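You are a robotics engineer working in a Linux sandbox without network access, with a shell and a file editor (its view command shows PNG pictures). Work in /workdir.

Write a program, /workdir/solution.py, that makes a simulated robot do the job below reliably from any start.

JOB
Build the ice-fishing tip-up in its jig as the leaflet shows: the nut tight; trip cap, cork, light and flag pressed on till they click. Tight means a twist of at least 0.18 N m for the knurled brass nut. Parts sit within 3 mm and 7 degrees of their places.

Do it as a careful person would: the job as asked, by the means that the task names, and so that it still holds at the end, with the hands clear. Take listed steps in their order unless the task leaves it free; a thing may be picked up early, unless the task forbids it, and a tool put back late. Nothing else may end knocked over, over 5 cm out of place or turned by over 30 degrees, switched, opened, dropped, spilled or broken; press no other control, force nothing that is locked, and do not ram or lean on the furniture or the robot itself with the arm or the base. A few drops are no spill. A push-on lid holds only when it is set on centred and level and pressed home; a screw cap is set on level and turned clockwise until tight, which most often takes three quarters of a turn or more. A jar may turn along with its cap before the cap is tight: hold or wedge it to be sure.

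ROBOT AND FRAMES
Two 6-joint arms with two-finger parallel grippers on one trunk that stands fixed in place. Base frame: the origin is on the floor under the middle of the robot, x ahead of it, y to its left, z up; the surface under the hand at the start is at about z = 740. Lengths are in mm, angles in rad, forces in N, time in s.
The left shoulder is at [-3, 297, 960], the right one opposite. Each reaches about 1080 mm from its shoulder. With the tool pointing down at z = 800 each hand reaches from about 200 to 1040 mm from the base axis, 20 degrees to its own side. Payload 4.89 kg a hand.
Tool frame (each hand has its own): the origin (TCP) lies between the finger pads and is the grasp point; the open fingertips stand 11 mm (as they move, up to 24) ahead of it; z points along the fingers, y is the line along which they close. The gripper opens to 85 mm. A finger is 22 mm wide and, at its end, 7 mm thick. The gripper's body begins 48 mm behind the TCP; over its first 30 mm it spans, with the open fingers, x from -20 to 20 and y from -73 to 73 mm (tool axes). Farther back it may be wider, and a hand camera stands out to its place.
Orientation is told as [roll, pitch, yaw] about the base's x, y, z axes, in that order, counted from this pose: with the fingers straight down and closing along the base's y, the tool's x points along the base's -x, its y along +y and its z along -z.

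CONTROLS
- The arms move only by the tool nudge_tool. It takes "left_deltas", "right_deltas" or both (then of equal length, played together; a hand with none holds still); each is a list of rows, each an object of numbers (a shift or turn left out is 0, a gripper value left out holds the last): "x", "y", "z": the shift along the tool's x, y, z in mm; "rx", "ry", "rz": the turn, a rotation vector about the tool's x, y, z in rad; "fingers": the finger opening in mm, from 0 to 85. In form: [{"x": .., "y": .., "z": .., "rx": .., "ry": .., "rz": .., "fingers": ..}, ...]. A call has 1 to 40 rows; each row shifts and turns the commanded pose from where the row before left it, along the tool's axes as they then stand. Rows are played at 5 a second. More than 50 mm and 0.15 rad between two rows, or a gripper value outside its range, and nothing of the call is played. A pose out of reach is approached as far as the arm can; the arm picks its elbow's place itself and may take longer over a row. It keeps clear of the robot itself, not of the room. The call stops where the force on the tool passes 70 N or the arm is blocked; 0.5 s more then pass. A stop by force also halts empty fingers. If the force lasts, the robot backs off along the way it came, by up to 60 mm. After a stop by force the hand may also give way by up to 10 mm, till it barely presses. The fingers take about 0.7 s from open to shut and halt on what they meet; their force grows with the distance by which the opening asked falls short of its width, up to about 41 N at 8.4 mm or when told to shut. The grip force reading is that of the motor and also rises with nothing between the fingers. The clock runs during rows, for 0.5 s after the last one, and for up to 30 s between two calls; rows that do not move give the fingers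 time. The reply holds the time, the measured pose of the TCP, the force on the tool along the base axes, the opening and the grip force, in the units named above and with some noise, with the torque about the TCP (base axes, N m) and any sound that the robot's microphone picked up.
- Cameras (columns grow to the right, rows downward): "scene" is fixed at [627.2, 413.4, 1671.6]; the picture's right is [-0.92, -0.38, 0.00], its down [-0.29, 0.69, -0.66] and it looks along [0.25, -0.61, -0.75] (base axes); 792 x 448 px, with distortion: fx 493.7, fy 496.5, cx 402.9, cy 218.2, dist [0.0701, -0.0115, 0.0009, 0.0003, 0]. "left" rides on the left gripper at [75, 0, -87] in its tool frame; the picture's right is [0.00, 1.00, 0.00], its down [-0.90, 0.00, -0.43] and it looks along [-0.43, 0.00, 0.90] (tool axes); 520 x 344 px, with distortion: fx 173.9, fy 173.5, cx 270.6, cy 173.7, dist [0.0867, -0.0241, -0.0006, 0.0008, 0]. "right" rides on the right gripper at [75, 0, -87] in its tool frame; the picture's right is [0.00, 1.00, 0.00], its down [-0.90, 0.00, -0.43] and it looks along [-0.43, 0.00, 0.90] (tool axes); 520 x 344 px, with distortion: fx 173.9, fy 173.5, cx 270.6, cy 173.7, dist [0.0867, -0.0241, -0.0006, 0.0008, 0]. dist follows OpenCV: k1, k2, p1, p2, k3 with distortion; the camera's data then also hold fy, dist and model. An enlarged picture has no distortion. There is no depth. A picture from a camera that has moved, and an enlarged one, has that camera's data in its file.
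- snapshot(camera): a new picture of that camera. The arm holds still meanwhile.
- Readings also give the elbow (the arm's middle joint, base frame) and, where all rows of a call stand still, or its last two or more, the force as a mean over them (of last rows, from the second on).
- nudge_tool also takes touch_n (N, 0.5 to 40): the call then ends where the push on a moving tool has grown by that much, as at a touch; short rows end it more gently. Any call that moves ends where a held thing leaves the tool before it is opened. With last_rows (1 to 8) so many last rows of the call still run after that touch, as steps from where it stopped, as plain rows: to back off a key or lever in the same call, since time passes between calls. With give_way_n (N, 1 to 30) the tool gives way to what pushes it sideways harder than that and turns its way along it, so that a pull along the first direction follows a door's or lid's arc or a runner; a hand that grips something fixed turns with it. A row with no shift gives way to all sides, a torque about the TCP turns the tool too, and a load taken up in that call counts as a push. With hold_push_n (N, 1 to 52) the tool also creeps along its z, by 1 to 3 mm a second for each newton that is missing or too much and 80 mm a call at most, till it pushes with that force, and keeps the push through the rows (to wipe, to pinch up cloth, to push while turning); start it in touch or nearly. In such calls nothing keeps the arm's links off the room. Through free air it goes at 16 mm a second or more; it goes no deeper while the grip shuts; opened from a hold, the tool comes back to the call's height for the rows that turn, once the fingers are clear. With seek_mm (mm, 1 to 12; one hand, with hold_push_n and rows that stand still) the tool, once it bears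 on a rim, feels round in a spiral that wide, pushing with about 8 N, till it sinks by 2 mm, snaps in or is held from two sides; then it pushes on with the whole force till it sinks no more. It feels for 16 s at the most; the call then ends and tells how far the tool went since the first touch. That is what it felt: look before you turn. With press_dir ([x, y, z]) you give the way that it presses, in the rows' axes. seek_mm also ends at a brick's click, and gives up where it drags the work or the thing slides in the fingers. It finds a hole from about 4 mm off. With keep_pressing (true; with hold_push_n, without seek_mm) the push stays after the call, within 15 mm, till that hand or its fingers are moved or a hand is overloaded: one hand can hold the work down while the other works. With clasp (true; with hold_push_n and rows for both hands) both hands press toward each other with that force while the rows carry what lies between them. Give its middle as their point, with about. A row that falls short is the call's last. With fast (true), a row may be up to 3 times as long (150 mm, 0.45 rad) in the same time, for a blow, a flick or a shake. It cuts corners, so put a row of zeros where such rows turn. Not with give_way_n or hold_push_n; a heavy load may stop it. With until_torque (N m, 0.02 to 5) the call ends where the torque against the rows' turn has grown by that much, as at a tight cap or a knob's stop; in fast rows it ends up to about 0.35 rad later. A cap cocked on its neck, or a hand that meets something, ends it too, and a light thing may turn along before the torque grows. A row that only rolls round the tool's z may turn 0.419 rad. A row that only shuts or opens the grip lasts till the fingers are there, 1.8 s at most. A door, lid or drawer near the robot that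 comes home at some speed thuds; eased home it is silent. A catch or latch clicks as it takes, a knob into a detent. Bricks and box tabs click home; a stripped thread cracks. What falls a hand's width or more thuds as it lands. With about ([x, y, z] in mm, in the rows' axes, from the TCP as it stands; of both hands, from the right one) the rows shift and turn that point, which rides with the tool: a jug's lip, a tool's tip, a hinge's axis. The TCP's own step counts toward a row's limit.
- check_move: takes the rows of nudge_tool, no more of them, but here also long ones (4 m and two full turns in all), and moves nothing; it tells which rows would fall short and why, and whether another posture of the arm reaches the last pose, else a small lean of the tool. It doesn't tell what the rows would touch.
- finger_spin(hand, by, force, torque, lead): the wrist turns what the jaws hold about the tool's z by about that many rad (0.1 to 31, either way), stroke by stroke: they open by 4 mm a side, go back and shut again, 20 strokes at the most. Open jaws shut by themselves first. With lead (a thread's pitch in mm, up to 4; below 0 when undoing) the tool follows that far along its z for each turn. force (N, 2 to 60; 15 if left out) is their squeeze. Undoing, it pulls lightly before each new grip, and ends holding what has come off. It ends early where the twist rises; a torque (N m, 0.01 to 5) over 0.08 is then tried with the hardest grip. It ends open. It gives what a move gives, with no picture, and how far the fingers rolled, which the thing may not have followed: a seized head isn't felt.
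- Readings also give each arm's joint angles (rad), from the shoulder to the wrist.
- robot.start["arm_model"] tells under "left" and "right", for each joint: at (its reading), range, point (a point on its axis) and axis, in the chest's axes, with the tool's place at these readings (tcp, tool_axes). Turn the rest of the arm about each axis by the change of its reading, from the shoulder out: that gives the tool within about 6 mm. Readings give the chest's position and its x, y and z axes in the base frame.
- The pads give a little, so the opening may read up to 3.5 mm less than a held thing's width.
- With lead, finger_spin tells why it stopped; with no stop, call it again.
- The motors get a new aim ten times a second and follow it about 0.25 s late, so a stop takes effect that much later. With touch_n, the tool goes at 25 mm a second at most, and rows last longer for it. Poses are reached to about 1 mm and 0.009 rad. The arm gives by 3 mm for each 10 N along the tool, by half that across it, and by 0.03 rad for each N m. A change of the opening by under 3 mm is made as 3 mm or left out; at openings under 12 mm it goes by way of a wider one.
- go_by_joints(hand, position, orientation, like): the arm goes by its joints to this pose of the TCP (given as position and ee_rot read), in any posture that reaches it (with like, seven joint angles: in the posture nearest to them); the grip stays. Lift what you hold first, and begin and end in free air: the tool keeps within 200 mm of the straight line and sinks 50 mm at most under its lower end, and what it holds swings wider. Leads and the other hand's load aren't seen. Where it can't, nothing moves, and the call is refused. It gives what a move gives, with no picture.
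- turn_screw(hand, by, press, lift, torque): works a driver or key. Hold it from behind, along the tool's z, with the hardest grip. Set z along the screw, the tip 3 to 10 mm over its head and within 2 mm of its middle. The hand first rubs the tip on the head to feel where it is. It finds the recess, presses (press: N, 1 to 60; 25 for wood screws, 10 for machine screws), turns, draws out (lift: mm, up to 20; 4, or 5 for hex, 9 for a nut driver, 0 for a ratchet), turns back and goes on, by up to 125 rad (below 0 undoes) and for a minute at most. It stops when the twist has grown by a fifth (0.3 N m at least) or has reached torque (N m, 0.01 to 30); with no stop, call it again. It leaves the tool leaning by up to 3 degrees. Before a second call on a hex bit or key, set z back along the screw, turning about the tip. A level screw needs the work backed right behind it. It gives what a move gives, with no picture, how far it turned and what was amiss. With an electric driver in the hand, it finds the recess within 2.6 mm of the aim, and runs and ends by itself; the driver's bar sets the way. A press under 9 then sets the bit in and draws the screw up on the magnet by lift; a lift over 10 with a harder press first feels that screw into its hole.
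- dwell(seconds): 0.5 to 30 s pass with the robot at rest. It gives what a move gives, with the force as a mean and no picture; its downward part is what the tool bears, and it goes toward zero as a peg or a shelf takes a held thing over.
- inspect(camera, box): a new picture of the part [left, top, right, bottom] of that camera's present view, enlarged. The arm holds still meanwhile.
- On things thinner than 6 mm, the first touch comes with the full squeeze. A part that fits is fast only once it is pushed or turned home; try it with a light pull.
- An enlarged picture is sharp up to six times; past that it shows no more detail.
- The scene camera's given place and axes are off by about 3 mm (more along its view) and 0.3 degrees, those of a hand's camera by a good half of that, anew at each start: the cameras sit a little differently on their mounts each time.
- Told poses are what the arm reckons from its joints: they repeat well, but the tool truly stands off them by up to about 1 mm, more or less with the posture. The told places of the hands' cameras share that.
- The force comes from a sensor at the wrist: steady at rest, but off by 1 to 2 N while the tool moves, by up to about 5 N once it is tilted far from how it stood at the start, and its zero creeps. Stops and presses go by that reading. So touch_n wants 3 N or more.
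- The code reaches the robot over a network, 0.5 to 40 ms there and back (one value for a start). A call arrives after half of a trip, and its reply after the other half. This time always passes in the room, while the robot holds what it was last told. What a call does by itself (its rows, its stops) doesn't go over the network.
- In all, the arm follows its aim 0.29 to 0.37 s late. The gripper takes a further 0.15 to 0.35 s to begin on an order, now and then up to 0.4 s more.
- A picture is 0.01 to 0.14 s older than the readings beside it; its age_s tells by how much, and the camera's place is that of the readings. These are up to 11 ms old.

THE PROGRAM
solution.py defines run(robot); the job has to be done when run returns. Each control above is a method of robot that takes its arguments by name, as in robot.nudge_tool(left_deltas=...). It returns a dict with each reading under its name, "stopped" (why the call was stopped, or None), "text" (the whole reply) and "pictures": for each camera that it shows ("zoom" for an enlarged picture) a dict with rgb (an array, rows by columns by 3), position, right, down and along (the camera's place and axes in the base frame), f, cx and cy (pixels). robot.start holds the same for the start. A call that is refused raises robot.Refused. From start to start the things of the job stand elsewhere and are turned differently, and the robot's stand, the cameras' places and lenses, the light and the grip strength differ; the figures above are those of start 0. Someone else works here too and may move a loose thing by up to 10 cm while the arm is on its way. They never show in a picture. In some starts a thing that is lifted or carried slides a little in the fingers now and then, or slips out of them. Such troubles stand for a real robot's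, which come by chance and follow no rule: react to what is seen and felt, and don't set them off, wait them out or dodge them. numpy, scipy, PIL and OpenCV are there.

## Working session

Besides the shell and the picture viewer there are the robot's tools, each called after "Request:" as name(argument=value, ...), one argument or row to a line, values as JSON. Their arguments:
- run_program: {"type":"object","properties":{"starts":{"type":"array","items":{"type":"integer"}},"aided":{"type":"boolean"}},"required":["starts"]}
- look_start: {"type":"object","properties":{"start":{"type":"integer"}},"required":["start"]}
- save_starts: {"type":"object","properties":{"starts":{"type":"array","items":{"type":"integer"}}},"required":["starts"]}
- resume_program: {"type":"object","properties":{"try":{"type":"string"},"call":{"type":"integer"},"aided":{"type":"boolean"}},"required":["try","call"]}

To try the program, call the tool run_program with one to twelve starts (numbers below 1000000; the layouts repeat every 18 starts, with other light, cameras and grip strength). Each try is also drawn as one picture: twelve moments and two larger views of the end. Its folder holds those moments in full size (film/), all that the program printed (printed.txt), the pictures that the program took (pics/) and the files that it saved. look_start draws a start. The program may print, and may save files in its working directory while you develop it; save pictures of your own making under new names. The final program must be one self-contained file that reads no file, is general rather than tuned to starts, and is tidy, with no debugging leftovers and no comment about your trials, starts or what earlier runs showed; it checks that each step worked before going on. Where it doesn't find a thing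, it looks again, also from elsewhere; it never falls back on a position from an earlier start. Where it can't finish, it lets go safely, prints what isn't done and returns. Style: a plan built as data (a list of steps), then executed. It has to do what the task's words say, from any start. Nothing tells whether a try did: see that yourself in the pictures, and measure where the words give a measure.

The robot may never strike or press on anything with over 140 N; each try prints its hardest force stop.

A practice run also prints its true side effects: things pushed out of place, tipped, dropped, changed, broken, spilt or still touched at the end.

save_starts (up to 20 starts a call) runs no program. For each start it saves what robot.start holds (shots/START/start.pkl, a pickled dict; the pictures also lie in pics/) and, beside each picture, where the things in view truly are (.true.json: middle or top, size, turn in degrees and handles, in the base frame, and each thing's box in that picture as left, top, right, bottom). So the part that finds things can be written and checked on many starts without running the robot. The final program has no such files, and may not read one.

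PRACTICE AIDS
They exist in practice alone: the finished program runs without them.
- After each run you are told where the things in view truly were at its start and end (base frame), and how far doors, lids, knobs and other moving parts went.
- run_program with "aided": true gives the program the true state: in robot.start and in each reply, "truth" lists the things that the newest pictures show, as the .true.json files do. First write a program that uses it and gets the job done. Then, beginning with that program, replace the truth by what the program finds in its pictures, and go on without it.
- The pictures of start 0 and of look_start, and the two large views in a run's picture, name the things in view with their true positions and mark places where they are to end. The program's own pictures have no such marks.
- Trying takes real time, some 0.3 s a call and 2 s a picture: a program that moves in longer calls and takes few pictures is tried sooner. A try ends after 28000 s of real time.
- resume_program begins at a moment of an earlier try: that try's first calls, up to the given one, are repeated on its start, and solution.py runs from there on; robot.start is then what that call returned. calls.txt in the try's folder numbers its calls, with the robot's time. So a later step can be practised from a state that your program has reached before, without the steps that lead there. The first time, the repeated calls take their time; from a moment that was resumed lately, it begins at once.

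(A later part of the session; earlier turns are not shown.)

```bash
cd /workdir && cat src/70_scout.py
```

```text
# ---------------------------------------------------------------------------
# Scouting: move the camera about and keep the bench up to date.
# ---------------------------------------------------------------------------

OPEN = 85.0
CLEAR_BOX, WIDE_BOX = (130, 0, 410, 185), (90, 0, 450, 215)
SURVEY = [(a, 650, 1080, 0) for a in (-20, 3, 26, 49)] + [(a, 830, 1080, 8) for a in (48, 34, 20, 6, -8, -22)]
SURVEY_AFAR = [(a, 780, 1200, 38) for a in (-8, 18, 44)]
SURVEY_AGAIN = [(a, 790, 1050, 25) for a in (-26, -13, 0, 13, 27, 41, 55)] + [(a, 700, 1060, -8) for a in (56, 38, 15, -8, -30)]
SEARCH_ORDER = (HOLDER, ORANGE_STICK, PALE_STICK, SPOOL, FLAG, SHAFT, LIGHT, RED_WASHER, STEEL_WASHER, RACK, CAP, TUBE, NUT, CORK)
FARTHEST = 1090.0
CERTAIN, SURE, LIKELY = 1.02, 0.8, 0.62
BORNE_OUT, SEEN = 0.5, 0.35
PARTS = [step.part for step in PLAN]


def quality(views, shape, pose):
    return 0.6 * colour_support(views, shape, pose) + edge_support(views, shape, pose)


def settled(views, thing, pose, within):
    """The pose of a thing that lies about, fitted to the pictures."""
    loose = (2.5, 0.5, 0.5) if thing.grips else (0.3, 0.1, 0.1)
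    fitted = fit_edges(views, thing.shape, pose, np.array([within, within, *loose, 5]), within)
    floor = min(TABLE - 0.5, underside(thing, pose))
    return shift(z=max(0, floor - underside(thing, fitted))) @ fitted


def borne_out(views, thing, pose):
    """Edge support overall, and the least across any of the thing's level axes; less for a thing that is mostly hidden."""
    shape, level = thing.shape, [axis for axis in pose[:3, :3].T if abs(axis[2]) < 0.8]
    in_sight = max([view.sees(carry(pose, shape.edges(carry(inverse(pose), view.eye))[0])).mean() for view in views], default=0)
    return min(1, in_sight / 0.4) * np.array([edge_support(views, shape, pose), edge_support(views, shape, pose, level)])


def roamed(views, thing, pose):
    """The best of many free fits round a pose, for a thing that may lean on something."""
    shape, random = thing.shape, np.random.default_rng(0)
    best, degrees = (0, pose), min(30, math.degrees(16 / shape.radius))
    for spread in (1, 0.7, 0.5):
        for start in [best[1]] * 12:
            pivot = carry(start, 0.7 * random.choice(shape.hull) + 0.3 * shape.middle)
            tipped = about(pivot, turn(random.normal(0, degrees * spread, 3) * (1, 1, 0.5)))
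            pose = fit_edges(views, shape, shift(*random.normal(0, 3 * spread, 3)) @ tipped @ start, np.full(6, 12.0), 9)
            pose = shift(z=max(0, TABLE - 0.5 - underside(thing, pose))) @ pose
            best = max(best, (borne_out(views, thing, pose).sum(), pose), key=lambda fit: fit[0])
    return best[1]


def best_match(views, thing, rests, area, count=4):
    """Quality and pose of the best match in an area."""
    matches = [(0.0, None)]
    for rest in rests:
        for pose in colour_matches(views, thing, rest, area, count):
            for guess in [pose] + [pose @ turn(Z, 180)] * (thing is STAND):
                fitted = settled(views, thing, guess, 1.2 * thing.shape.step)
                matches.append((quality(views, thing.shape, fitted), fitted))
    return max(matches, key=lambda match: match[0])


class Scout:
    load = None

    def __init__(self, robot):
        self.arm = Arm(robot, HAND)
        kinematics = Kinematics(robot.start["arm_model"][HAND], np.array(robot.start["chest position"]))
        self.bench = Bench(kinematics, floor=TABLE + 280)

    def note(self, thing, pose):
        self.bench = self.bench.but({thing: pose})

    def go(self, goal):
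        """Travel to a pose, if there is a way; if stopped, go back the same way."""
        arm, start = self.arm, self.arm.aim
        poses = self.bench.route(start, arm.read("joint angles")[JOINTS], goal, arm.opening, self.load)
        if poses and (stopped := arm.play(poses)):
            if "left the tool" in stopped:
                raise Trouble("the part has slipped out on the way")
            passed = [start] + poses[:np.argmin([np.linalg.norm((pose - arm.pose)[:3] * (99, 99, 99, 1)) for pose in poses])]
            arm.play(straight(arm.aim, passed[-1], 20) + passed[-2::-1])
            self.bench = replace(self.bench, failures=self.bench.failures + (goal,))
            raise Bump("the arm was stopped on its way")
        return bool(poses)

    def travel(self, goal):
        if not self.go(goal):
            raise Trouble("there is no free way for the arm")

    def retreats(self):
        return [self.bench.station(azimuth, 550, 1120) for azimuth in (0, 25, -25)]

    def set_fingers(self, opening):
        """Change the opening, after backing away to where there is room for that."""
        arm = self.arm
        if abs(arm.opening - opening) < 3:
            return
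        inward = unit((self.bench.kinematics.base - arm.aim[:3, 3]) * (1, 1, 0))
        ways = itertools.product((30, 60, 100, 150), (Z, -arm.aim[:3, 2], unit(Z + inward)))
        for pose in [arm.aim] + [shift(*way * distance) @ arm.aim for distance, way in ways] + self.retreats():
            if all(self.bench.room(pose, width, 6) >= 6 for width in np.linspace(arm.opening, opening, 4)):
                if pose is arm.aim or self.go(pose):
                    return arm.fingers(opening)
        raise Trouble("there is no room to move the fingers")

    def without(self, views, thing):
        """The views, with all other things marked as covers."""
        for view in views:
            view.covers = self.bench.but({thing: None}).covers
        return views

    def sweep(self, stations, box=CLEAR_BOX):
        return [self.arm.zoom(box) for station in stations if self.go(self.bench.station(*station))]

    def survey(self):
        """Find the furniture, tune the camera's mount on the jig, and find the parts."""
        views, afar = self.sweep(SURVEY), self.sweep(SURVEY_AFAR, WIDE_BOX)
        mat = mat_outline(views + afar, self.bench.kinematics.base, 1300)
        if mat is None:
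            raise Trouble("the work mat isn't found")
        self.bench = replace(self.bench, mat=mat)
        for enough in (LIKELY, LIKELY, CERTAIN):
            score, pose = best_match(self.without(views + afar, None), STAND, STAND.rests, self.bench.area(250, 1400), 8)
            if score < enough:
                break
            self.bench = replace(self.bench, stands=self.bench.stands + (pose,))
        if not self.spot(JIG, views) and not self.spot(JIG, views + self.sweep(SURVEY_AGAIN), LIKELY):
            raise Trouble("the jig isn't found")
        self.bench = replace(self.bench, floor=TABLE + 170)
        views += self.calibrate()
        for view in views + afar:
            view.camera = view.tool @ self.arm.mount
        self.bench = replace(self.bench, stands=tuple(settled(self.without(views + afar, None), STAND, pose, 6)
                                                      for pose in self.bench.stands))
        missing = [thing for thing in SEARCH_ORDER if not self.spot(thing, views)]
        if missing:
            views += self.sweep(SURVEY_AGAIN)
            for thing in missing:
                self.spot(thing, views, LIKELY)
        self.bench = replace(self.bench, floor=TABLE)

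    def spot(self, thing, views, enough=SURE):
        """Search the pictures for a thing; the likelier rests are tried first."""
        area = self.bench.area(5, FARTHEST)
        best = 0.0, None
        for rests in (thing.rests[:2 if thing is FLAG else 1], thing.rests[1:]):
            if best[0] < SURE + 0.1:
                best = max(best, best_match(self.without(views, thing), thing, rests, area), key=lambda match: match[0])
        if best[0] >= enough:
            self.note(thing, best[1])
        return best[0] >= enough

    def calibrate(self):
        """Look at the jig with the wrist turned several ways, and fit both the jig and the mount."""
        jig, views = self.bench.poses[JIG], []
        outward = jig[:3, 3] - self.bench.kinematics.base
        if jig[:3, 0] @ outward < 0:
            jig = jig @ turn(Z, 180)
        for roll, tilt, distance in ((0, 25, 230), (100, 8, 200), (0, 0, 135), (-100, 8, 200), (-150, 8, 240)):
            if self.go(facing(carry(jig, Z * 60), heading(outward), tilt, roll, distance)):
                views += [self.arm.look(carry(jig, JIG.shape.hull), 10), self.arm.look(carry(jig, [Z * 20]), 40)]
        if len(views) < 6:
            raise Trouble("the jig is out of reach")
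        jig, self.arm.mount = fit_mount(self.without(views, JIG), JIG.shape, jig, self.arm.mount)
        self.note(JIG, jig)
        return views[::2]

    def viewpoints(self, thing, points):
        """Tool poses from which some points are well seen, each from another side than those before."""
        bench, middle = self.bench, (points.min(axis=0) + points.max(axis=0)) / 2
        covers = [(shape, inverse(pose)) for shape, pose in bench.but({thing: None}).covers]
        azimuth, near = heading(middle - bench.kinematics.base), 80 + 0.5 * np.linalg.norm(points - middle, axis=1).max()
        points, options = points[::1 + len(points) // 40], []
        for (side, tilt), roll, more in itertools.product(
                [(0, 0), (0, 20), (0, 42), (-65, 30), (65, 30), (-35, 45), (35, 45), (180, 20)], (0, -80, 80, 155), (0, 70, 150)):
            tool = facing(middle, azimuth + side, tilt, roll - side, near + more, 25)
            if (cost := strain(bench.kinematics, tool)) < math.inf:
                eye = carry(tool, self.arm.mount[:3, 3])
                hidden = np.logical_or.reduce([shape.hides(carry(back, points), carry(back, eye)) for shape, back in covers])
                options.append([0.6 * cost + more / 70 + 6 * hidden.mean(), unit(eye - middle), tool])
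        while options:
            here = self.arm.aim
            options.sort(key=lambda option: -option[0] - 0.15 * np.linalg.norm(turn_of(inverse(here) @ option[2])))
            _, direction, tool = options.pop()
            if not bench.failed_at(tool) and all(bench.room(tool, opening, 15) >= 15 for opening in (OPEN, 30)):
                yield tool
                for option in options:
                    option[0] += 0.12 * max(0, 35 - angle_between(direction, option[1]))

    def looks(self, thing, points, border=14.0):
        """Close pictures of some points of a thing, from ever other sides."""
        self.set_fingers(OPEN)
        for tool in itertools.islice(self.viewpoints(thing, points), 10):
            if self.go(tool):
                yield from self.without([self.arm.look(points, border)], thing)

    def close_looks(self, thing, points, count=2, border=14.0):
        return list(itertools.islice(self.looks(thing, points, border), count))

    def refined(self, views, thing, pose, within):
        """A loose thing's fitted pose, not sunk into what it lies on.

        In a socket the shaft's foot is hidden, but stands square with it and on its bottom.
        """
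        others = self.bench.but({thing: None})
        if thing is SHAFT and pose[2, 2] > 0.98 and others.room_for(thing.shape, pose, 1) < -2.5:
            holder = self.bench.poses.get(HOLDER, self.bench.poses[JIG])
            pose = shift(z=TABLE + thing.rests[0].lift - pose[2, 3]) @ pose
            pose = pose @ turn(Z, (heading(holder[:3, 0]) - heading(pose[:3, 0]) + 45) % 90 - 45)
            return fit_edges(views, thing.shape, pose, np.array([within, within, 0.05, 0.5, 0.5, 0.1]), within)
        pose = settled(views, thing, pose, within)
        lifted = (shift(z=lift) @ pose for lift in np.arange(0, 2.5, 0.3))
        return next((higher for higher in lifted if others.room_for(thing.shape, higher, 1) >= 0), pose)

    def examine(self, thing, guesses):
        """Look closely at some poses at one place; gives how well the best is borne out, its fit and the pictures.

        A thing that fits them only in part is fitted freely, and then looked at from more sides.
        """
        self.note(thing, guesses[0])
        looks, views, single = self.looks(thing, carry(guesses[0], thing.shape.cloud)), [], len(guesses) == 1

        def rated(pose, trust=1.0):
            return trust * borne_out(views, thing, pose) * (colour_support(views, thing.shape, pose) > -0.45), pose

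        def best(fits):
            return max(fits, key=lambda fit: fit[0].sum())

        for _ in range(2):
            views += itertools.islice(looks, 2)
            support, pose = best(rated(self.refined(views, thing, guess, 5)) for guess in guesses)
            if 0.4 * single <= support.sum() < 1.3 and len(views) > 1:
                free = roamed(views, thing, pose)
                level = self.refined(views, thing, shift(*carry(free - pose, thing.shape.middle)[:2]) @ pose, 3)
                support, pose = best([(support, pose), rated(level), rated(free, 0.86)])
            if not 0.6 < support.sum() < 1.1:
                break
        return min(support[0], support[1] + (0.05 if single else 0.2)), pose, views

    def levels(self, thing):
        """Where a thing may lie: outlines and heights of the table and of the flat tops on it."""
        levels = [(self.bench.area(5, FARTHEST), 0.0)]
        for shelf in (JIG, HOLDER, PALE_STICK, ORANGE_STICK):
            if (pose := self.bench.poses.get(shelf)) is not None and thing.shape.radius < 45:
                deck = shelf.shape.solids[0]
                top = carry(pose @ deck.pose, deck.hull())[:, 2].max()
                levels.append((outline_of(carry(pose, shelf.shape.hull)), top - TABLE))
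        return levels

    def search(self, thing, views, levels):
        """Search the pictures for a thing in any rest; gives the likely poses, place by place."""
        matches = [best_match(self.without(views, thing), thing, [replace(rest, lift=rest.lift + height)], area)
                   for area, height in levels for rest in thing.rests if not (height and rest.lift)]
        poses = [pose for score, pose in sorted(matches, key=lambda match: -match[0]) if score > 0.4]
        while poses:
            middle = carry(poses[0], thing.shape.middle)
            near = [np.linalg.norm(carry(pose, thing.shape.middle) - middle) < 30 for pose in poses]
            guesses = list(itertools.compress(poses, near))
            yield guesses + [about(middle, turn(Z, 180)) @ pose for pose in guesses]
            poses = [pose for pose, is_near in zip(poses, near) if not is_near]

    def candidates(self, thing):
        """Guesses at a loose thing's pose: where it was, then round there, then anywhere."""
        views, levels = [], self.levels(thing)
        if (last := self.bench.poses.get(thing)) is not None:
            yield [last]
            around = carry(last, thing.shape.middle) * (1, 1, 0) + Round.circle(130 + thing.shape.radius / 2, TABLE, 40)[0]
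            views = self.close_looks(thing, around, 3, 0)
            yield from self.search(thing, views, levels[:1])
            yield from self.search(thing, views, levels[1:])
        for stations in (SURVEY, SURVEY_AGAIN):
            views += self.sweep(stations)
            yield from self.search(thing, views, levels)

    def locate(self, thing):
        """Note where a loose thing is, and give close pictures of it. A weak match counts only if there is no better."""
        best = SEEN + 0.03, None, None
        for guesses in self.candidates(thing):
            best = max(best, self.examine(thing, guesses), key=lambda sighting: sighting[0])
            self.note(thing, best[1])
            if best[0] >= BORNE_OUT:
                break
        if best[1] is None:
            raise Trouble(f"the {thing.name} isn't found")
        return best[2]

    def look_again(self, things):
        """Search the bench for those of the things that no longer lie where they did."""
        views = self.sweep(SURVEY)
        for thing in things:
            pose = self.bench.poses.get(thing)
            if pose is None or quality(self.without(views, thing), thing.shape, pose) < LIKELY:
                self.spot(thing, views)
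```

```bash
cd /workdir && cat tools/ed.py tools/tp.sh tools/why.py tools/lib.py tools/sum.sh tools/lg.sh; cat src/50_bench.py src/60_grasp.py
```

```text
def sub(f,a,b):
    import glob
    f=glob.glob('/workdir/src/'+f+'*')[0] if not f.endswith('.py') else f
    s=open(f).read(); assert s.count(a)==1,(f,a,s.count(a)); open(f,'w').write(s.replace(a,b))
export OMP_NUM_THREADS=1 OPENBLAS_NUM_THREADS=1; (python tools/tplan.py 0 1 2 3 4 5 6 7 8 > /tmp/a.txt & python tools/tplan.py 9 10 11 12 13 14 15 16 17 > /tmp/b.txt; wait); cat /tmp/a.txt /tmp/b.txt | sed -E 's/ s0//g'
exec(open('tools/lib.py').read())
import collections
def why(B,part,top=12):
    pose=B.poses[part]; P=Planner(B,part,shift(700,-400,740)@part.laid(part.rests[0]))
    res=[]; c=collections.Counter()
    for grip,tool,cost in holds(part,pose,part.grips,False):
        s=strain(B.kinematics,tool)
        if s==math.inf: c['reach']+=1; continue
        tr=P.taking(Transfer(cost+s,grip,inverse(tool)@grip.squared(pose)),pose)
        w=grip.width+(9 if grip.skew is None else 18); f=fingers_shape(round(w))
        rs=dict(head=P.bench.headroom(f,tool)-.8,fing=P.bench.room_for(f,tool,7),body=min(P.bench.headroom(GRIPPER_BODY,tool),P.bench.room_for(GRIPPER_BODY,tool,12))-5,arm=P.bench.room(tool,w,7),own=2*gap((f,tool),(part.shape,pose),3.5))
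        r=next((k for k,v in rs.items() if v<(0 if k=='head' else .8)),'ok' if tr.cost<99 else 'way/squared'); c[r]+=1
        if grip.skew is None or tr.cost<99: res.append((tr.cost,-rs['fing'],cost,s,grip.width,grip.frame[2,3],grip.skew is not None,angle_between(tool[:3,2],-Z),heading(tool[:3,2]),tool[2,3],r))
    print(part.name,c); res.sort()
    for r in res[:top]: print(np.round(r[:-1],1),r[-1])
if __name__=='__main__' and len(sys.argv)>3:
    B=state(sys.argv[1],sys.argv[2])
    for n in sys.argv[3:]: why(B,eval(n))
import sys,pickle,glob,time,os
os.chdir('/workdir'); sys.path.insert(0,'tools')
for _f in sorted(glob.glob('src/*.py')): exec(compile(open(_f).read(),_f,'exec'))
np.set_printoptions(precision=2,suppress=True,linewidth=160)
from sheet import sheet
def load(k):
    return pickle.load(open(glob.glob(f'runs/00[89]_start{36+k}/data.pkl')[0],'rb'))
def mkview(e,mount=None): return View(e['pic'],e['tool'],CAMERA_MOUNT if mount is None else mount,fingers_shape(round(e['w'])))
def draw(v,S,P,im=None,col=(255,255,0),r=3):
    im=v.rgb.copy() if im is None else im
    p,_=S.edges(carry(inverse(P),v.eye)); p=carry(P,p); p=p[v.local(p)[:,2]>10]
    for u in v.project(p):
        if v.inside(u): cv2.circle(im,tuple(int(round(a*4)) for a in u),r,col,-1,cv2.LINE_AA,2)
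    return im
ALL={t.name:t for t in [JIG,HOLDER,RACK,SHAFT,SPOOL,RED_WASHER,TUBE,PALE_STICK,ORANGE_STICK,STEEL_WASHER,NUT,CAP,CORK,LIGHT,FLAG]}
ALL['tip-up leaflet']=ALL['carburetor leaflet']=STAND
REF=pickle.load(open('exp/ref.pkl','rb'))
def loadfit(run,n):
    F=pickle.load(open(f'runs/{run}/fit{n:03d}.pkl','rb')); vs=[]
    for e in F['views']:
        v=View(dict(rgb=cv2.imdecode(e['jpg'],1),f=e['f'],cx=e['c'][0]+.5,cy=e['c'][1]+.5),e['tool'],inverse(e['tool'])@e['camera'],fingers_shape(e['w']))
        v.covers=[((STAND if n=='stand' else ALL[n]).shape,p) for n,p in e['covers']]; vs.append(v)
    F['views']=vs; F['thing']=ALL[F['name']]; return F
def state(run,tag):
    S=pickle.load(open(f'runs/{run}/state_{tag}.pkl','rb')); K=Kinematics.__new__(Kinematics); K.__dict__.update(S['kin'])
    return Bench(K,{ALL[n]:p for n,p in S['poses'].items()},S['stands'],S['mat'])
COL=dict(black=(0,0,0),brass=(200,160,0),green=(0,220,0),orange=(255,120,30),pale=(230,210,150),paper=(235,235,235),red=(230,0,0),steel=(150,160,180),umber=(90,60,30),white=(255,255,255),wood=(160,80,30))
def topmap(B,sc=.62,title=''):
    im=np.full((int(1150*sc),int(900*sc),3),90,np.uint8)
    px=lambda p:np.int32(np.column_stack([(p[:,0]-380)*sc,(330-p[:,1])*sc]))
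    cv2.fillConvexPoly(im,px(B.mat),(110,150,125))
    for S,P in sorted(B.covers,key=lambda c:-c[0].radius):
        for s in S.solids:
            o=px(outline_of(carry(P@s.pose,s.hull()))); cv2.fillConvexPoly(im,o,COL.get(s.colour,(60,100,60))); cv2.polylines(im,[o],True,(60,60,60))
    for r in (800,920,1000): cv2.circle(im,tuple(px(B.kinematics.base[None])[0].tolist()),int(r*sc),(0,0,255))
    cv2.putText(im,title,(8,30),0,1,(255,255,0),2); return im
#!/bin/bash
# one-line summaries of a run's tries
for d in /workdir/runs/$1_start*; do f=$d/log.txt
echo "$(basename $d): $(grep -c '^> take' $f) takes, feel $(grep -c '> feel' $f) wig $(grep -c '> wiggle' $f) anew $(grep -cE '> (lay_anew|screw_anew|press_on_top)' $f) notseat $(grep -c 'NOT FOUND' $f) thud $(grep -c thud $f) snaps $(grep snap $f | grep -oE "touch_n': [0-9]+" | cut -d' ' -f2 | xargs) $(grep -oE '\[[0-9]+s\]' $f | tail -1)"; done
#!/bin/bash
grep -vE "^  [0-9]+  n[0-9]+( f[1-9][0-9]*)?  t=[0-9]+ p=\[[^]]*\] F=\[[^]]*\] w=[0-9.]+ *$" /workdir/runs/$1/log.txt | sed -E "s/'touch_n'/T/; s/  +/ /g" | cut -c1-${2:-300}
# ---------------------------------------------------------------------------
# The bench: what stands where, how much room the arm has, and ways through the air.
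# ---------------------------------------------------------------------------

class Bump(Trouble):
    """The arm has met something where free air was expected."""


@dataclass(frozen=True)
class Bench:
    """What is known to stand about, and tool poses that have led to trouble.

    Until all is found, floor keeps the arm high. Ghosts keep it out of places where a lost part may still be.
    """
    kinematics: Kinematics
    poses: dict = field(default_factory=dict)
    stands: tuple = ()
    mat: np.ndarray = None
    floor: float = TABLE
    failures: tuple = ()
    ghosts: tuple = ()

    def failed_at(self, tool):
        return sum(np.allclose(tool[:3, :3], failed[:3, :3], atol=0.3) and np.allclose(tool, failed, atol=12)
                   for failed in self.failures)

    def but(self, changes):
        """The bench as it would be with things moved, or taken away (None)."""
        poses = {thing: pose for thing, pose in {**self.poses, **changes}.items() if pose is not None}
        return replace(self, poses=poses)

    @cached_property
    def covers(self):
        return [(thing.shape, pose) for thing, pose in self.poses.items()] + [(STAND.shape, p) for p in self.stands]

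    @cached_property
    def obstacles(self):
        return self.covers + [(STAND_RIBS, pose) for pose in self.stands] + list(self.ghosts)

    @cached_property
    def boxes(self):
        """For all obstacles: the maps from the base frame to their bounding boxes, and the boxes' half sizes."""
        maps = np.array([inverse(pose @ shift(*shape.middle)) for shape, pose in self.obstacles]).reshape(-1, 4, 4)
        return maps, np.array([shape.half for shape, _ in self.obstacles]).reshape(-1, 3)

    def headroom(self, shape, pose):
        """Height of a shape over the table; beside the mat other things may lie."""
        corners = carry(pose, shape.hull)
        low = corners[:, 2].min() - self.floor
        if self.mat is not None and low < 60:
            low = (corners[:, 2] - 30 * (depth_in(self.mat, corners) < -30)).min() - self.floor
        return low

    def room_for(self, shape, pose, far):
        maps, halves = self.boxes
        relative = maps @ pose @ shift(*shape.middle)
        apart = (np.abs(relative[:, :3, 3]) - np.abs(relative[:, :3, :3]) @ shape.half - halves).max(axis=1)
        for i in np.argsort(apart):
            if far < max(apart[i], 0):
                break
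            far = gap((shape, pose), self.obstacles[i], far)
        return far

    def room_round(self, points, radius, far):
        """The room round balls of some radius."""
        maps, halves = self.boxes
        far = min(far + radius, points[:, 2].min() - self.floor - 10)
        local = maps[:, :3, :3] @ points.T + maps[:, :3, 3:]
        for i in np.flatnonzero((np.abs(local) < halves[:, :, None] + far).all(axis=1).any(axis=1)):
            shape = self.obstacles[i][0]
            far = shape.nearest(local[i].T + shape.middle, far)
        return far - radius

    def room(self, tool, opening, far=12.0, load=None):
        """The least gap round the arm at a pose, and between the hand and the arm; bulky parts count as nearer.

        A load is a (shape, pose in the hand) pair.
        """
        fingers = fingers_shape(round(opening))
        if self.headroom(fingers, tool) < 0.8 or (far := self.room_for(fingers, tool, far)) <= 0:
            return -1.0
        far = min(self.headroom(GRIPPER_BODY, tool), self.room_for(GRIPPER_BODY, tool, far + 5)) - 5
        if far <= 0 or (joints := self.kinematics.joints(tool)) is None:
            return -1.0
        arm, wrist = self.kinematics.links(joints)
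        far = min(self.room_round(arm, ARM_RADIUS + 3, far), self.room_round(wrist, WRIST_RADIUS + 5, far))
        carried = [(GRIPPER_BODY, tool), (fingers, tool)]
        if load and far > 0:
            carried.append((load[0], tool @ load[1]))
            far = self.room_for(*carried[-1], min(far, self.headroom(*carried[-1])))
        return min(shape.nearest(carry(inverse(pose), arm), far + ARM_RADIUS) for shape, pose in carried) - ARM_RADIUS

    def arc(self, start, end, step):
        """Poses between two sets of joint angles, each a row apart."""
        count = 1
        while True:
            poses = [self.kinematics.pose(q) for q in np.linspace(start, end, count + 1)]
            if all(len(straight(a, b, step, step / 215)) == 1 for a, b in zip(poses, poses[1:])):
                return poses[1:]
            count += 1 + count // 4

    def detours(self, start, goal):
        """Chains of joint angles to go by: direct, ever higher and nearer to the base, then by way of a station."""
        kinematics, random = self.kinematics, np.random.default_rng(0)

        def raised(pose, up, inward, back=0.0):
            way = up * Z + inward * unit((kinematics.base - pose[:3, 3]) * (1, 1, 0))
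            return kinematics.joints(shift(*way) @ pose @ shift(z=-back), spare=5)

        yield []
        for up, inward in ((40, 0), (80, 20), (130, 50), (180, 90), (240, 140), (60, 80), (120, 160)):
            height = min(start[2, 3], goal[2, 3]) + up
            yield [raised(pose, max(0, height - pose[2, 3]), inward * (pose[2, 3] < height)) for pose in (start, goal)]
            yield [raised(start, up, inward), raised(goal, up, inward)]
        azimuth = heading(start[:3, 3] + goal[:3, 3] - 2 * kinematics.base)
        for _ in range(80):
            first, last = (raised(pose, *random.uniform(0, (200, 150, 80))) for pose in (start, goal))
            middle = kinematics.joints(self.station(azimuth, *random.uniform((550, 950), (750, 1150))))
            if first is not None and last is not None:
                yield [first, np.r_[middle[:5], first[5]], np.r_[middle[:5], last[5]], last]

    def route(self, start, joints, goal, opening, load=None):
        """Poses that lead from a pose with some joint readings to the goal, or None.

        Tight ways are a last resort and are gone slowly.
        """
        rooms = [self.room(pose, opening, 25, load) for pose in (start, goal)]
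        first, last = self.kinematics.joints(start, spare=-3), self.kinematics.joints(goal)
        if self.room(goal, opening) <= 0:
            return None
        first = joints if first is None else first
        first[5] += 2 * math.pi * round((joints[5] - first[5]) / (2 * math.pi))

        def is_free(pose, share):
            needed = min(22, *(room - 1 + 0.1 * np.linalg.norm((pose - end)[:3, 3]) for room, end in zip(rooms, (start, goal))))
            return self.room(pose, opening, 25, load) >= min(needed, share * needed)

        for share, step, count in ((1, 30, 40), (0.6, 20, 50), (0.3, 12, None)):
            for vias in itertools.islice(self.detours(start, goal), count):
                if all(via is not None for via in vias):
                    chain = [first, *vias, last]
                    poses = [pose for a, b in zip(chain, chain[1:]) for pose in self.arc(a, b, step)][:-1]
                    if all(is_free(pose, share) for pose in poses):
                        return poses + [goal]
        return None

    def station(self, azimuth, radius, height, tilt=0.0):
        """A tool pose in polar terms about the arm's base, tilted outward."""
        return (shift(*self.kinematics.base[:2], height) @ turn(Z, azimuth) @ shift(radius)
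                @ turn(Y, -tilt) @ FINGERS_DOWN)

    def area(self, beyond, radius):
        """Outline of the mat and a little beyond, within a radius of the arm's base."""
        points = grid_in(self.mat + beyond * unit(self.mat - self.mat.mean(axis=0)), 10, TABLE)
        return outline_of(points[np.linalg.norm((points - self.kinematics.base)[:, :2], axis=1) < radius])


def facing(point, azimuth, tilt, roll, distance, aside=10.0):
    """A tool pose that points at a spot from a distance, tilted toward an azimuth."""
    return shift(*point) @ turn(Z, azimuth) @ turn(Y, -tilt) @ turn(Z, roll) @ FINGERS_DOWN @ shift(-aside, 0, -distance)
# ---------------------------------------------------------------------------
# Grasps: one hold has to suit both the place where a part lies and the place where it goes.
# ---------------------------------------------------------------------------

HOVER = 60.0
ENTRY_GAP = 12.0
BITES = (16.0, 11.0, 7.5, 5.5, 4.0)
SLIDES = {slide: 0.09 * slide for slide in (0.0, 4.0, 7.0, 12.0, 20.0, 30.0, 42.0)}
DROPS = {0.0: 0.0, 2.0: 2.5, 4.0: 4.0}
LETTING_GO = 10.0
STEEPEST = 72.0
SLACK, EASY, HARD = 0.4, 7.0, 16.0


@dataclass(frozen=True)
class Transfer:
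    """A way to move a part. It is let go slide mm above its goal; come and leave point away from the two ends."""
    cost: float
    grip: Grip
    held: np.ndarray
    opening: float = None
    come: np.ndarray = None
    goal: np.ndarray = None
    slide: float = None
    leave: np.ndarray = None

    def tool_at(self, pose, back=0.0):
        """The tool's pose for taking the part from a pose, or that far before it."""
        tool = self.grip.squared(pose) @ inverse(self.held)
        return shift(*self.come * back) @ tool if back else tool


def strain(kinematics, tool):
    """Cost of a tool pose for its slant and for the arm's stretch; infinite out of reach."""
    joints = kinematics.joints(tool, spare=6)
    slant = angle_between(tool[:3, 2], -Z)
    if joints is None or slant > STEEPEST:
        return math.inf
    return (slant / 50) ** 3 + 2 * max(0, 0.7 - joints[2]) + 0.1 * abs(joints[5]) + 4 * max(0, abs(joints[5]) - 2.8)


def cramp(room):
    """Cost of having little room."""
    return math.inf if room < 0.8 else 0.08 * max(0, 7 - room) ** 2


def underside(thing, pose):
    return carry(pose, thing.shape.hull)[:, 2].min()


def pad_spots(tilt, bite, thin):
    """Where on a tilted pad a part may be met: how far from its middle line and from its end.

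    The pad's lowest corner reaches bite mm below that spot. A thin part that lies flat has to be taken by that corner.
    """
    sine, cosine = math.sin(math.radians(tilt)), math.cos(math.radians(tilt))
    by_corner = thin and bite < min(BITES)
    for aside in [8 * np.sign(sine)] if by_corner else [7 * sine] + [0] * (abs(tilt) > 35):
        inset = (bite - (PAD_WIDTH / 2 - abs(aside)) * abs(sine)) / cosine
        if inset > (0.9 if by_corner else 2.2):
            yield aside, inset


def holds(part, pose, grips, upright_tool):
    """The grips, tool poses and own costs with which a part can be taken."""
    floors = {TABLE, underside(part, pose)} if underside(part, pose) > TABLE + 2.5 else {TABLE}
    for grip in grips:
        frame = grip.squared(pose) @ grip.frame
        askew = abs(90 - angle_between(frame[:3, 1], Z))
        if askew > 32:
            continue
        lever = max(0, np.linalg.norm((frame[:3, 3] - carry(pose, part.shape.middle))[:2]) - 30)
        awkward = askew / 12 + lever / 60 + 0.6 * (grip.width < 7 or grip.width > 30) + 1.5 * (grip.width > 60)
        awkward += 0 if grip.skew is None else 0.6 + 2 * np.linalg.norm(turn_of(grip.skew))
        plumb = math.degrees(math.atan2(-frame[2, 0], -frame[2, 2]))
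        lowest = frame[2, 3] - 1.0 - (grip.width / 2 + 16) * math.sin(math.radians(askew))
        bites = {min(bite, (lowest - floor) / math.cos(math.radians(askew))) for bite in BITES for floor in floors}
        for tilt, bite in itertools.product([0] if upright_tool else np.arange(-60, 61, 7.5), bites):
            for aside, inset in pad_spots(tilt, bite, part.is_thin):
                tool = frame @ turn(Y, plumb + tilt) @ shift(aside, 0, inset - fingertip(grip.width))
                for roll in (0, 180):
                    yield grip, tool @ turn(Z, roll), awkward + 8 / min(bite, 12) + 3 / min(inset, 6) - 1.15


class Planner:
    """Best-first search for a transfer; the costly checks of room are made last."""

    def __init__(self, bench, part, goal, step=None):
        self.bench, self.part = bench.but({part: None}), part
        self.goals, self.step, self.known = part.likes(goal, 30 if step else 15), step, {}
        self.entry, self.socketed = step.entry if step else 20.0, False

    def way_out(self, tool, opening, pose, loaded):
        """Cost and direction of the best straight way between a tool pose at the part and free air."""
        fingers = fingers_shape(round(opening))
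        ways = [(math.inf, None)]
        for extra, direction in [(0, Z)] + [(0.3, -tool[:3, 2])] * (not (loaded and self.socketed)):
            room = 8.0
            for distance in (HOVER, 10, 22, 38):
                there = shift(*direction * distance)
                room = min(room, self.bench.room(there @ tool, opening, room))
                if room > 0:
                    room = min(room, 2 * gap((fingers, there @ tool), (self.part.shape, pose), room))
                if room > 0 and loaded and distance > 30:
                    room = self.bench.room_for(self.part.shape, there @ pose, room)
                if room <= 0:
                    break
            ways.append((extra + cramp(room), direction))
            if ways[-1][0] < 0.3:
                break
        return min(ways, key=lambda way: way[0])

    def taking(self, transfer, pose):
        """The transfer with its way in, and the cost of that added."""
        tool, width = transfer.tool_at(pose), transfer.grip.width
        best = replace(transfer, cost=math.inf)
        if transfer.grip.skew is not None and self.bench.room_for(self.part.shape, transfer.grip.squared(pose), 1) < -1:
            return best
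        for extra, spare in zip((0, 0.8), (16, 9) if transfer.grip.skew is None else (30, 18)):
            room = 2 * gap((fingers_shape(round(width + spare)), tool), (self.part.shape, pose), 3.5)
            for opening in (width + spare, width):
                room = self.bench.room(tool, opening, room) if room > 0 else room
            cost = cramp(room)
            if transfer.cost + extra + cost < best.cost:
                way, come = self.way_out(tool, width + spare, pose, loaded=True)
                if (cost := transfer.cost + extra + max(cost, way)) < best.cost:
                    best = replace(transfer, cost=cost, opening=width + spare, come=come)
        return best

    def putting(self, transfer):
        """The transfer with its best goal, and the cost of that added. Holds that differ by a symmetry share it."""
        held = transfer.held
        key = transfer.grip.width, (np.round(held[:3, 0 if self.part.period else 2:] * 20) + 0.0).tobytes()
            self.known[key] = self.best_release(transfer)
        cost, tool, slide, leave = self.known[key]
        return replace(transfer, cost=transfer.cost + cost, goal=tool @ held, slide=slide, leave=leave)

    def best_release(self, transfer):
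        best = math.inf, UPRIGHT, None, None
        held, width = (self.part.shape, transfer.held), transfer.grip.width
        if gap((fingers_shape(round(width + 5)), UPRIGHT), held, 1) < 1 or gap((GRIPPER_BODY, UPRIGHT), held, 6) < 6:
            return best
        kinematics, tools = self.bench.kinematics, [goal @ inverse(transfer.held) for goal in self.goals]
        strains = [strain(kinematics, shift(z=self.entry + ENTRY_GAP) @ tool) for tool in tools]
        for i in np.argsort(strains):
            if strains[i] >= best[0] - SLACK:
                break
            for cost, slide, leave in self.releases(tools[i], transfer, best[0] - strains[i]):
                if strains[i] + cost < best[0]:
                    best = strains[i] + cost, tools[i], slide, leave
        return best

    def releases(self, tool, transfer, limit):
        """Cost, slide and way out for letting go at or above a tool pose."""
        width = transfer.grip.width
        slides = DROPS if self.step is None else SLIDES if self.step.finish == "lay" else {0.0: 0.0}
        for slide, extra in slides.items():
            if extra >= limit or slide > max(0, self.entry - 15):
                return
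            room = self.bench.room(shift(z=slide) @ tool, width + LETTING_GO, 7)
            for height in np.linspace(slide, self.entry + ENTRY_GAP, 4):
                if extra + cramp(room) < limit:
                    room = self.bench.room(shift(z=height) @ tool, width, room)
            if extra + cramp(room) < limit:
                way, leave = self.way_out(shift(z=slide) @ tool, width + LETTING_GO, tool @ transfer.held, loaded=False)
                cost = extra + max(way, cramp(room))
                limit = min(limit, cost)
                yield cost, slide, leave

    def search(self, pose, limit=HARD):
        """About the cheapest transfer from a pose, or None."""
        upright_tool = bool(self.step) and self.step.finish == "screw"
        self.socketed = pose[2, 2] > 0.9 and self.bench.room_for(self.part.shape, pose, 1) < -2.5
        ups = np.array([goal[2, :3] for goal in self.goals])
        grips, heap = [grip for grip in self.part.grips if grip.builds or not self.step], []
        for grip, tool, cost in holds(self.part, pose, grips, upright_tool):
            held = inverse(tool) @ grip.squared(pose)
            slant = math.degrees(math.acos(min(1, (-ups @ held[2, :3]).max())))
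            if slant < (5 if upright_tool else STEEPEST):
                cost += strain(self.bench.kinematics, tool) + 1.5 * self.bench.failed_at(tool)
                heap.append((cost + (slant / 50) ** 3, len(heap), Transfer(cost, grip, held)))
        heapq.heapify(heap)
        while heap and heap[0][0] < limit:
            _, number, transfer = heapq.heappop(heap)
            if transfer.come is not None:
                return transfer
            if transfer.goal is None:
                transfer = self.putting(transfer)
                heapq.heappush(heap, (transfer.cost - SLACK / 2, number, transfer))
            else:
                transfer = self.taking(transfer, pose)
                heapq.heappush(heap, (transfer.cost - SLACK, number, transfer))
        return None


def free_spots(benches, part, rest):
    """Poses for putting a part down within easy reach, with much room on all of the benches; best first."""
    bench, cell = benches[0], 4.0
    corner = bench.mat.min(axis=0) - 100

    def cells(points):
        return np.moveaxis(np.clip((points[..., :2] - corner) / cell, 0, 499).astype(int), -1, 0)

    free = np.zeros((500, 500), np.uint8)
    cv2.fillConvexPoly(free, cells(bench.mat)[::-1].T.astype(np.int32), 1)
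    for shape, pose in (cover for b in benches for cover in b.but({part: None}).covers):
        for solid in shape.solids:
            cv2.fillConvexPoly(free, cells(outline_of(carry(pose @ solid.pose, solid.hull())))[::-1].T.astype(np.int32), 0)
    room = cv2.distanceTransform(free, cv2.DIST_L2, 5) * cell
    spots = grid_in(bench.mat, 15, TABLE)
    far = np.linalg.norm((spots - bench.kinematics.base)[:, :2], axis=1)
    remote = 0.2 * np.maximum(0, np.abs(far - 680) - 70) + 0.02 * np.linalg.norm(spots - bench.poses[part][:3, 3], axis=1)
    ranked = []
    for yaw in spaced(0, rest.period, 30):
        pose = turn(Z, yaw) @ part.laid(rest)
        least = room[tuple(cells(spots[:, None] + carry(pose, part.shape.cloud[::9])))].min(axis=1)
        merit = np.where(least > 14, np.minimum(least, 55) - remote, -np.inf)
        for _ in range(2 if rest.period else 6):
            if merit[best := merit.argmax()] > -np.inf:
                ranked.append((merit[best], shift(*spots[best]) @ pose))
                merit[np.linalg.norm(spots - spots[best], axis=1) < 90] = -np.inf
    return [pose for _, pose in sorted(ranked, key=lambda entry: -entry[0])]


def foreseen(bench, step):
    """The bench with the steps before this one done."""
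    for earlier in PLAN[:PLAN.index(step)]:
        bench = bench.but({earlier.part: earlier.goal(bench)})
    return bench


def building(bench, step):
    return Planner(bench, step.part, step.goal(bench), step)


def staging(bench, step, later):
    """A transfer that puts a part down where it is easy to build in on the later bench, or at least rights it a bit."""
    part, pose = step.part, bench.poses[step.part]
    onward, righting = building(later, step), []

    def wrongness(pose):
        """Degrees from upright, and a share of those by which its top points away from the arm."""
        lean = angle_between(pose[:3, 2], Z)
        away = angle_between(pose[:3, 2] * (1, 1, 0), (bench.kinematics.base - pose[:3, 3]) * (1, 1, 0))
        return lean + 0.2 * away * (15 < lean < 165)

    def first_transfer(options):
        transfers = (Planner(bench, part, spot).search(pose) for _, spot in sorted(options, key=lambda option: option[0]))
        return next(filter(None, transfers), None)

    for rest in part.rests + part.leanings:
        if rest.lift or angle_between(rest.tipped[2, :3], pose[2, :3]) > 135 and not part.reversible:
            continue
        options = []
        for spot in free_spots([bench, later], part, rest):
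            if rest in part.rests and (follow := onward.search(spot, EASY)):
                options.append((round(follow.cost), spot))
            elif wrongness(spot) < wrongness(pose) - 10:
                righting.append((round(wrongness(spot) / 10), spot))
        if transfer := first_transfer(options):
            return transfer
    return first_transfer(righting)
```

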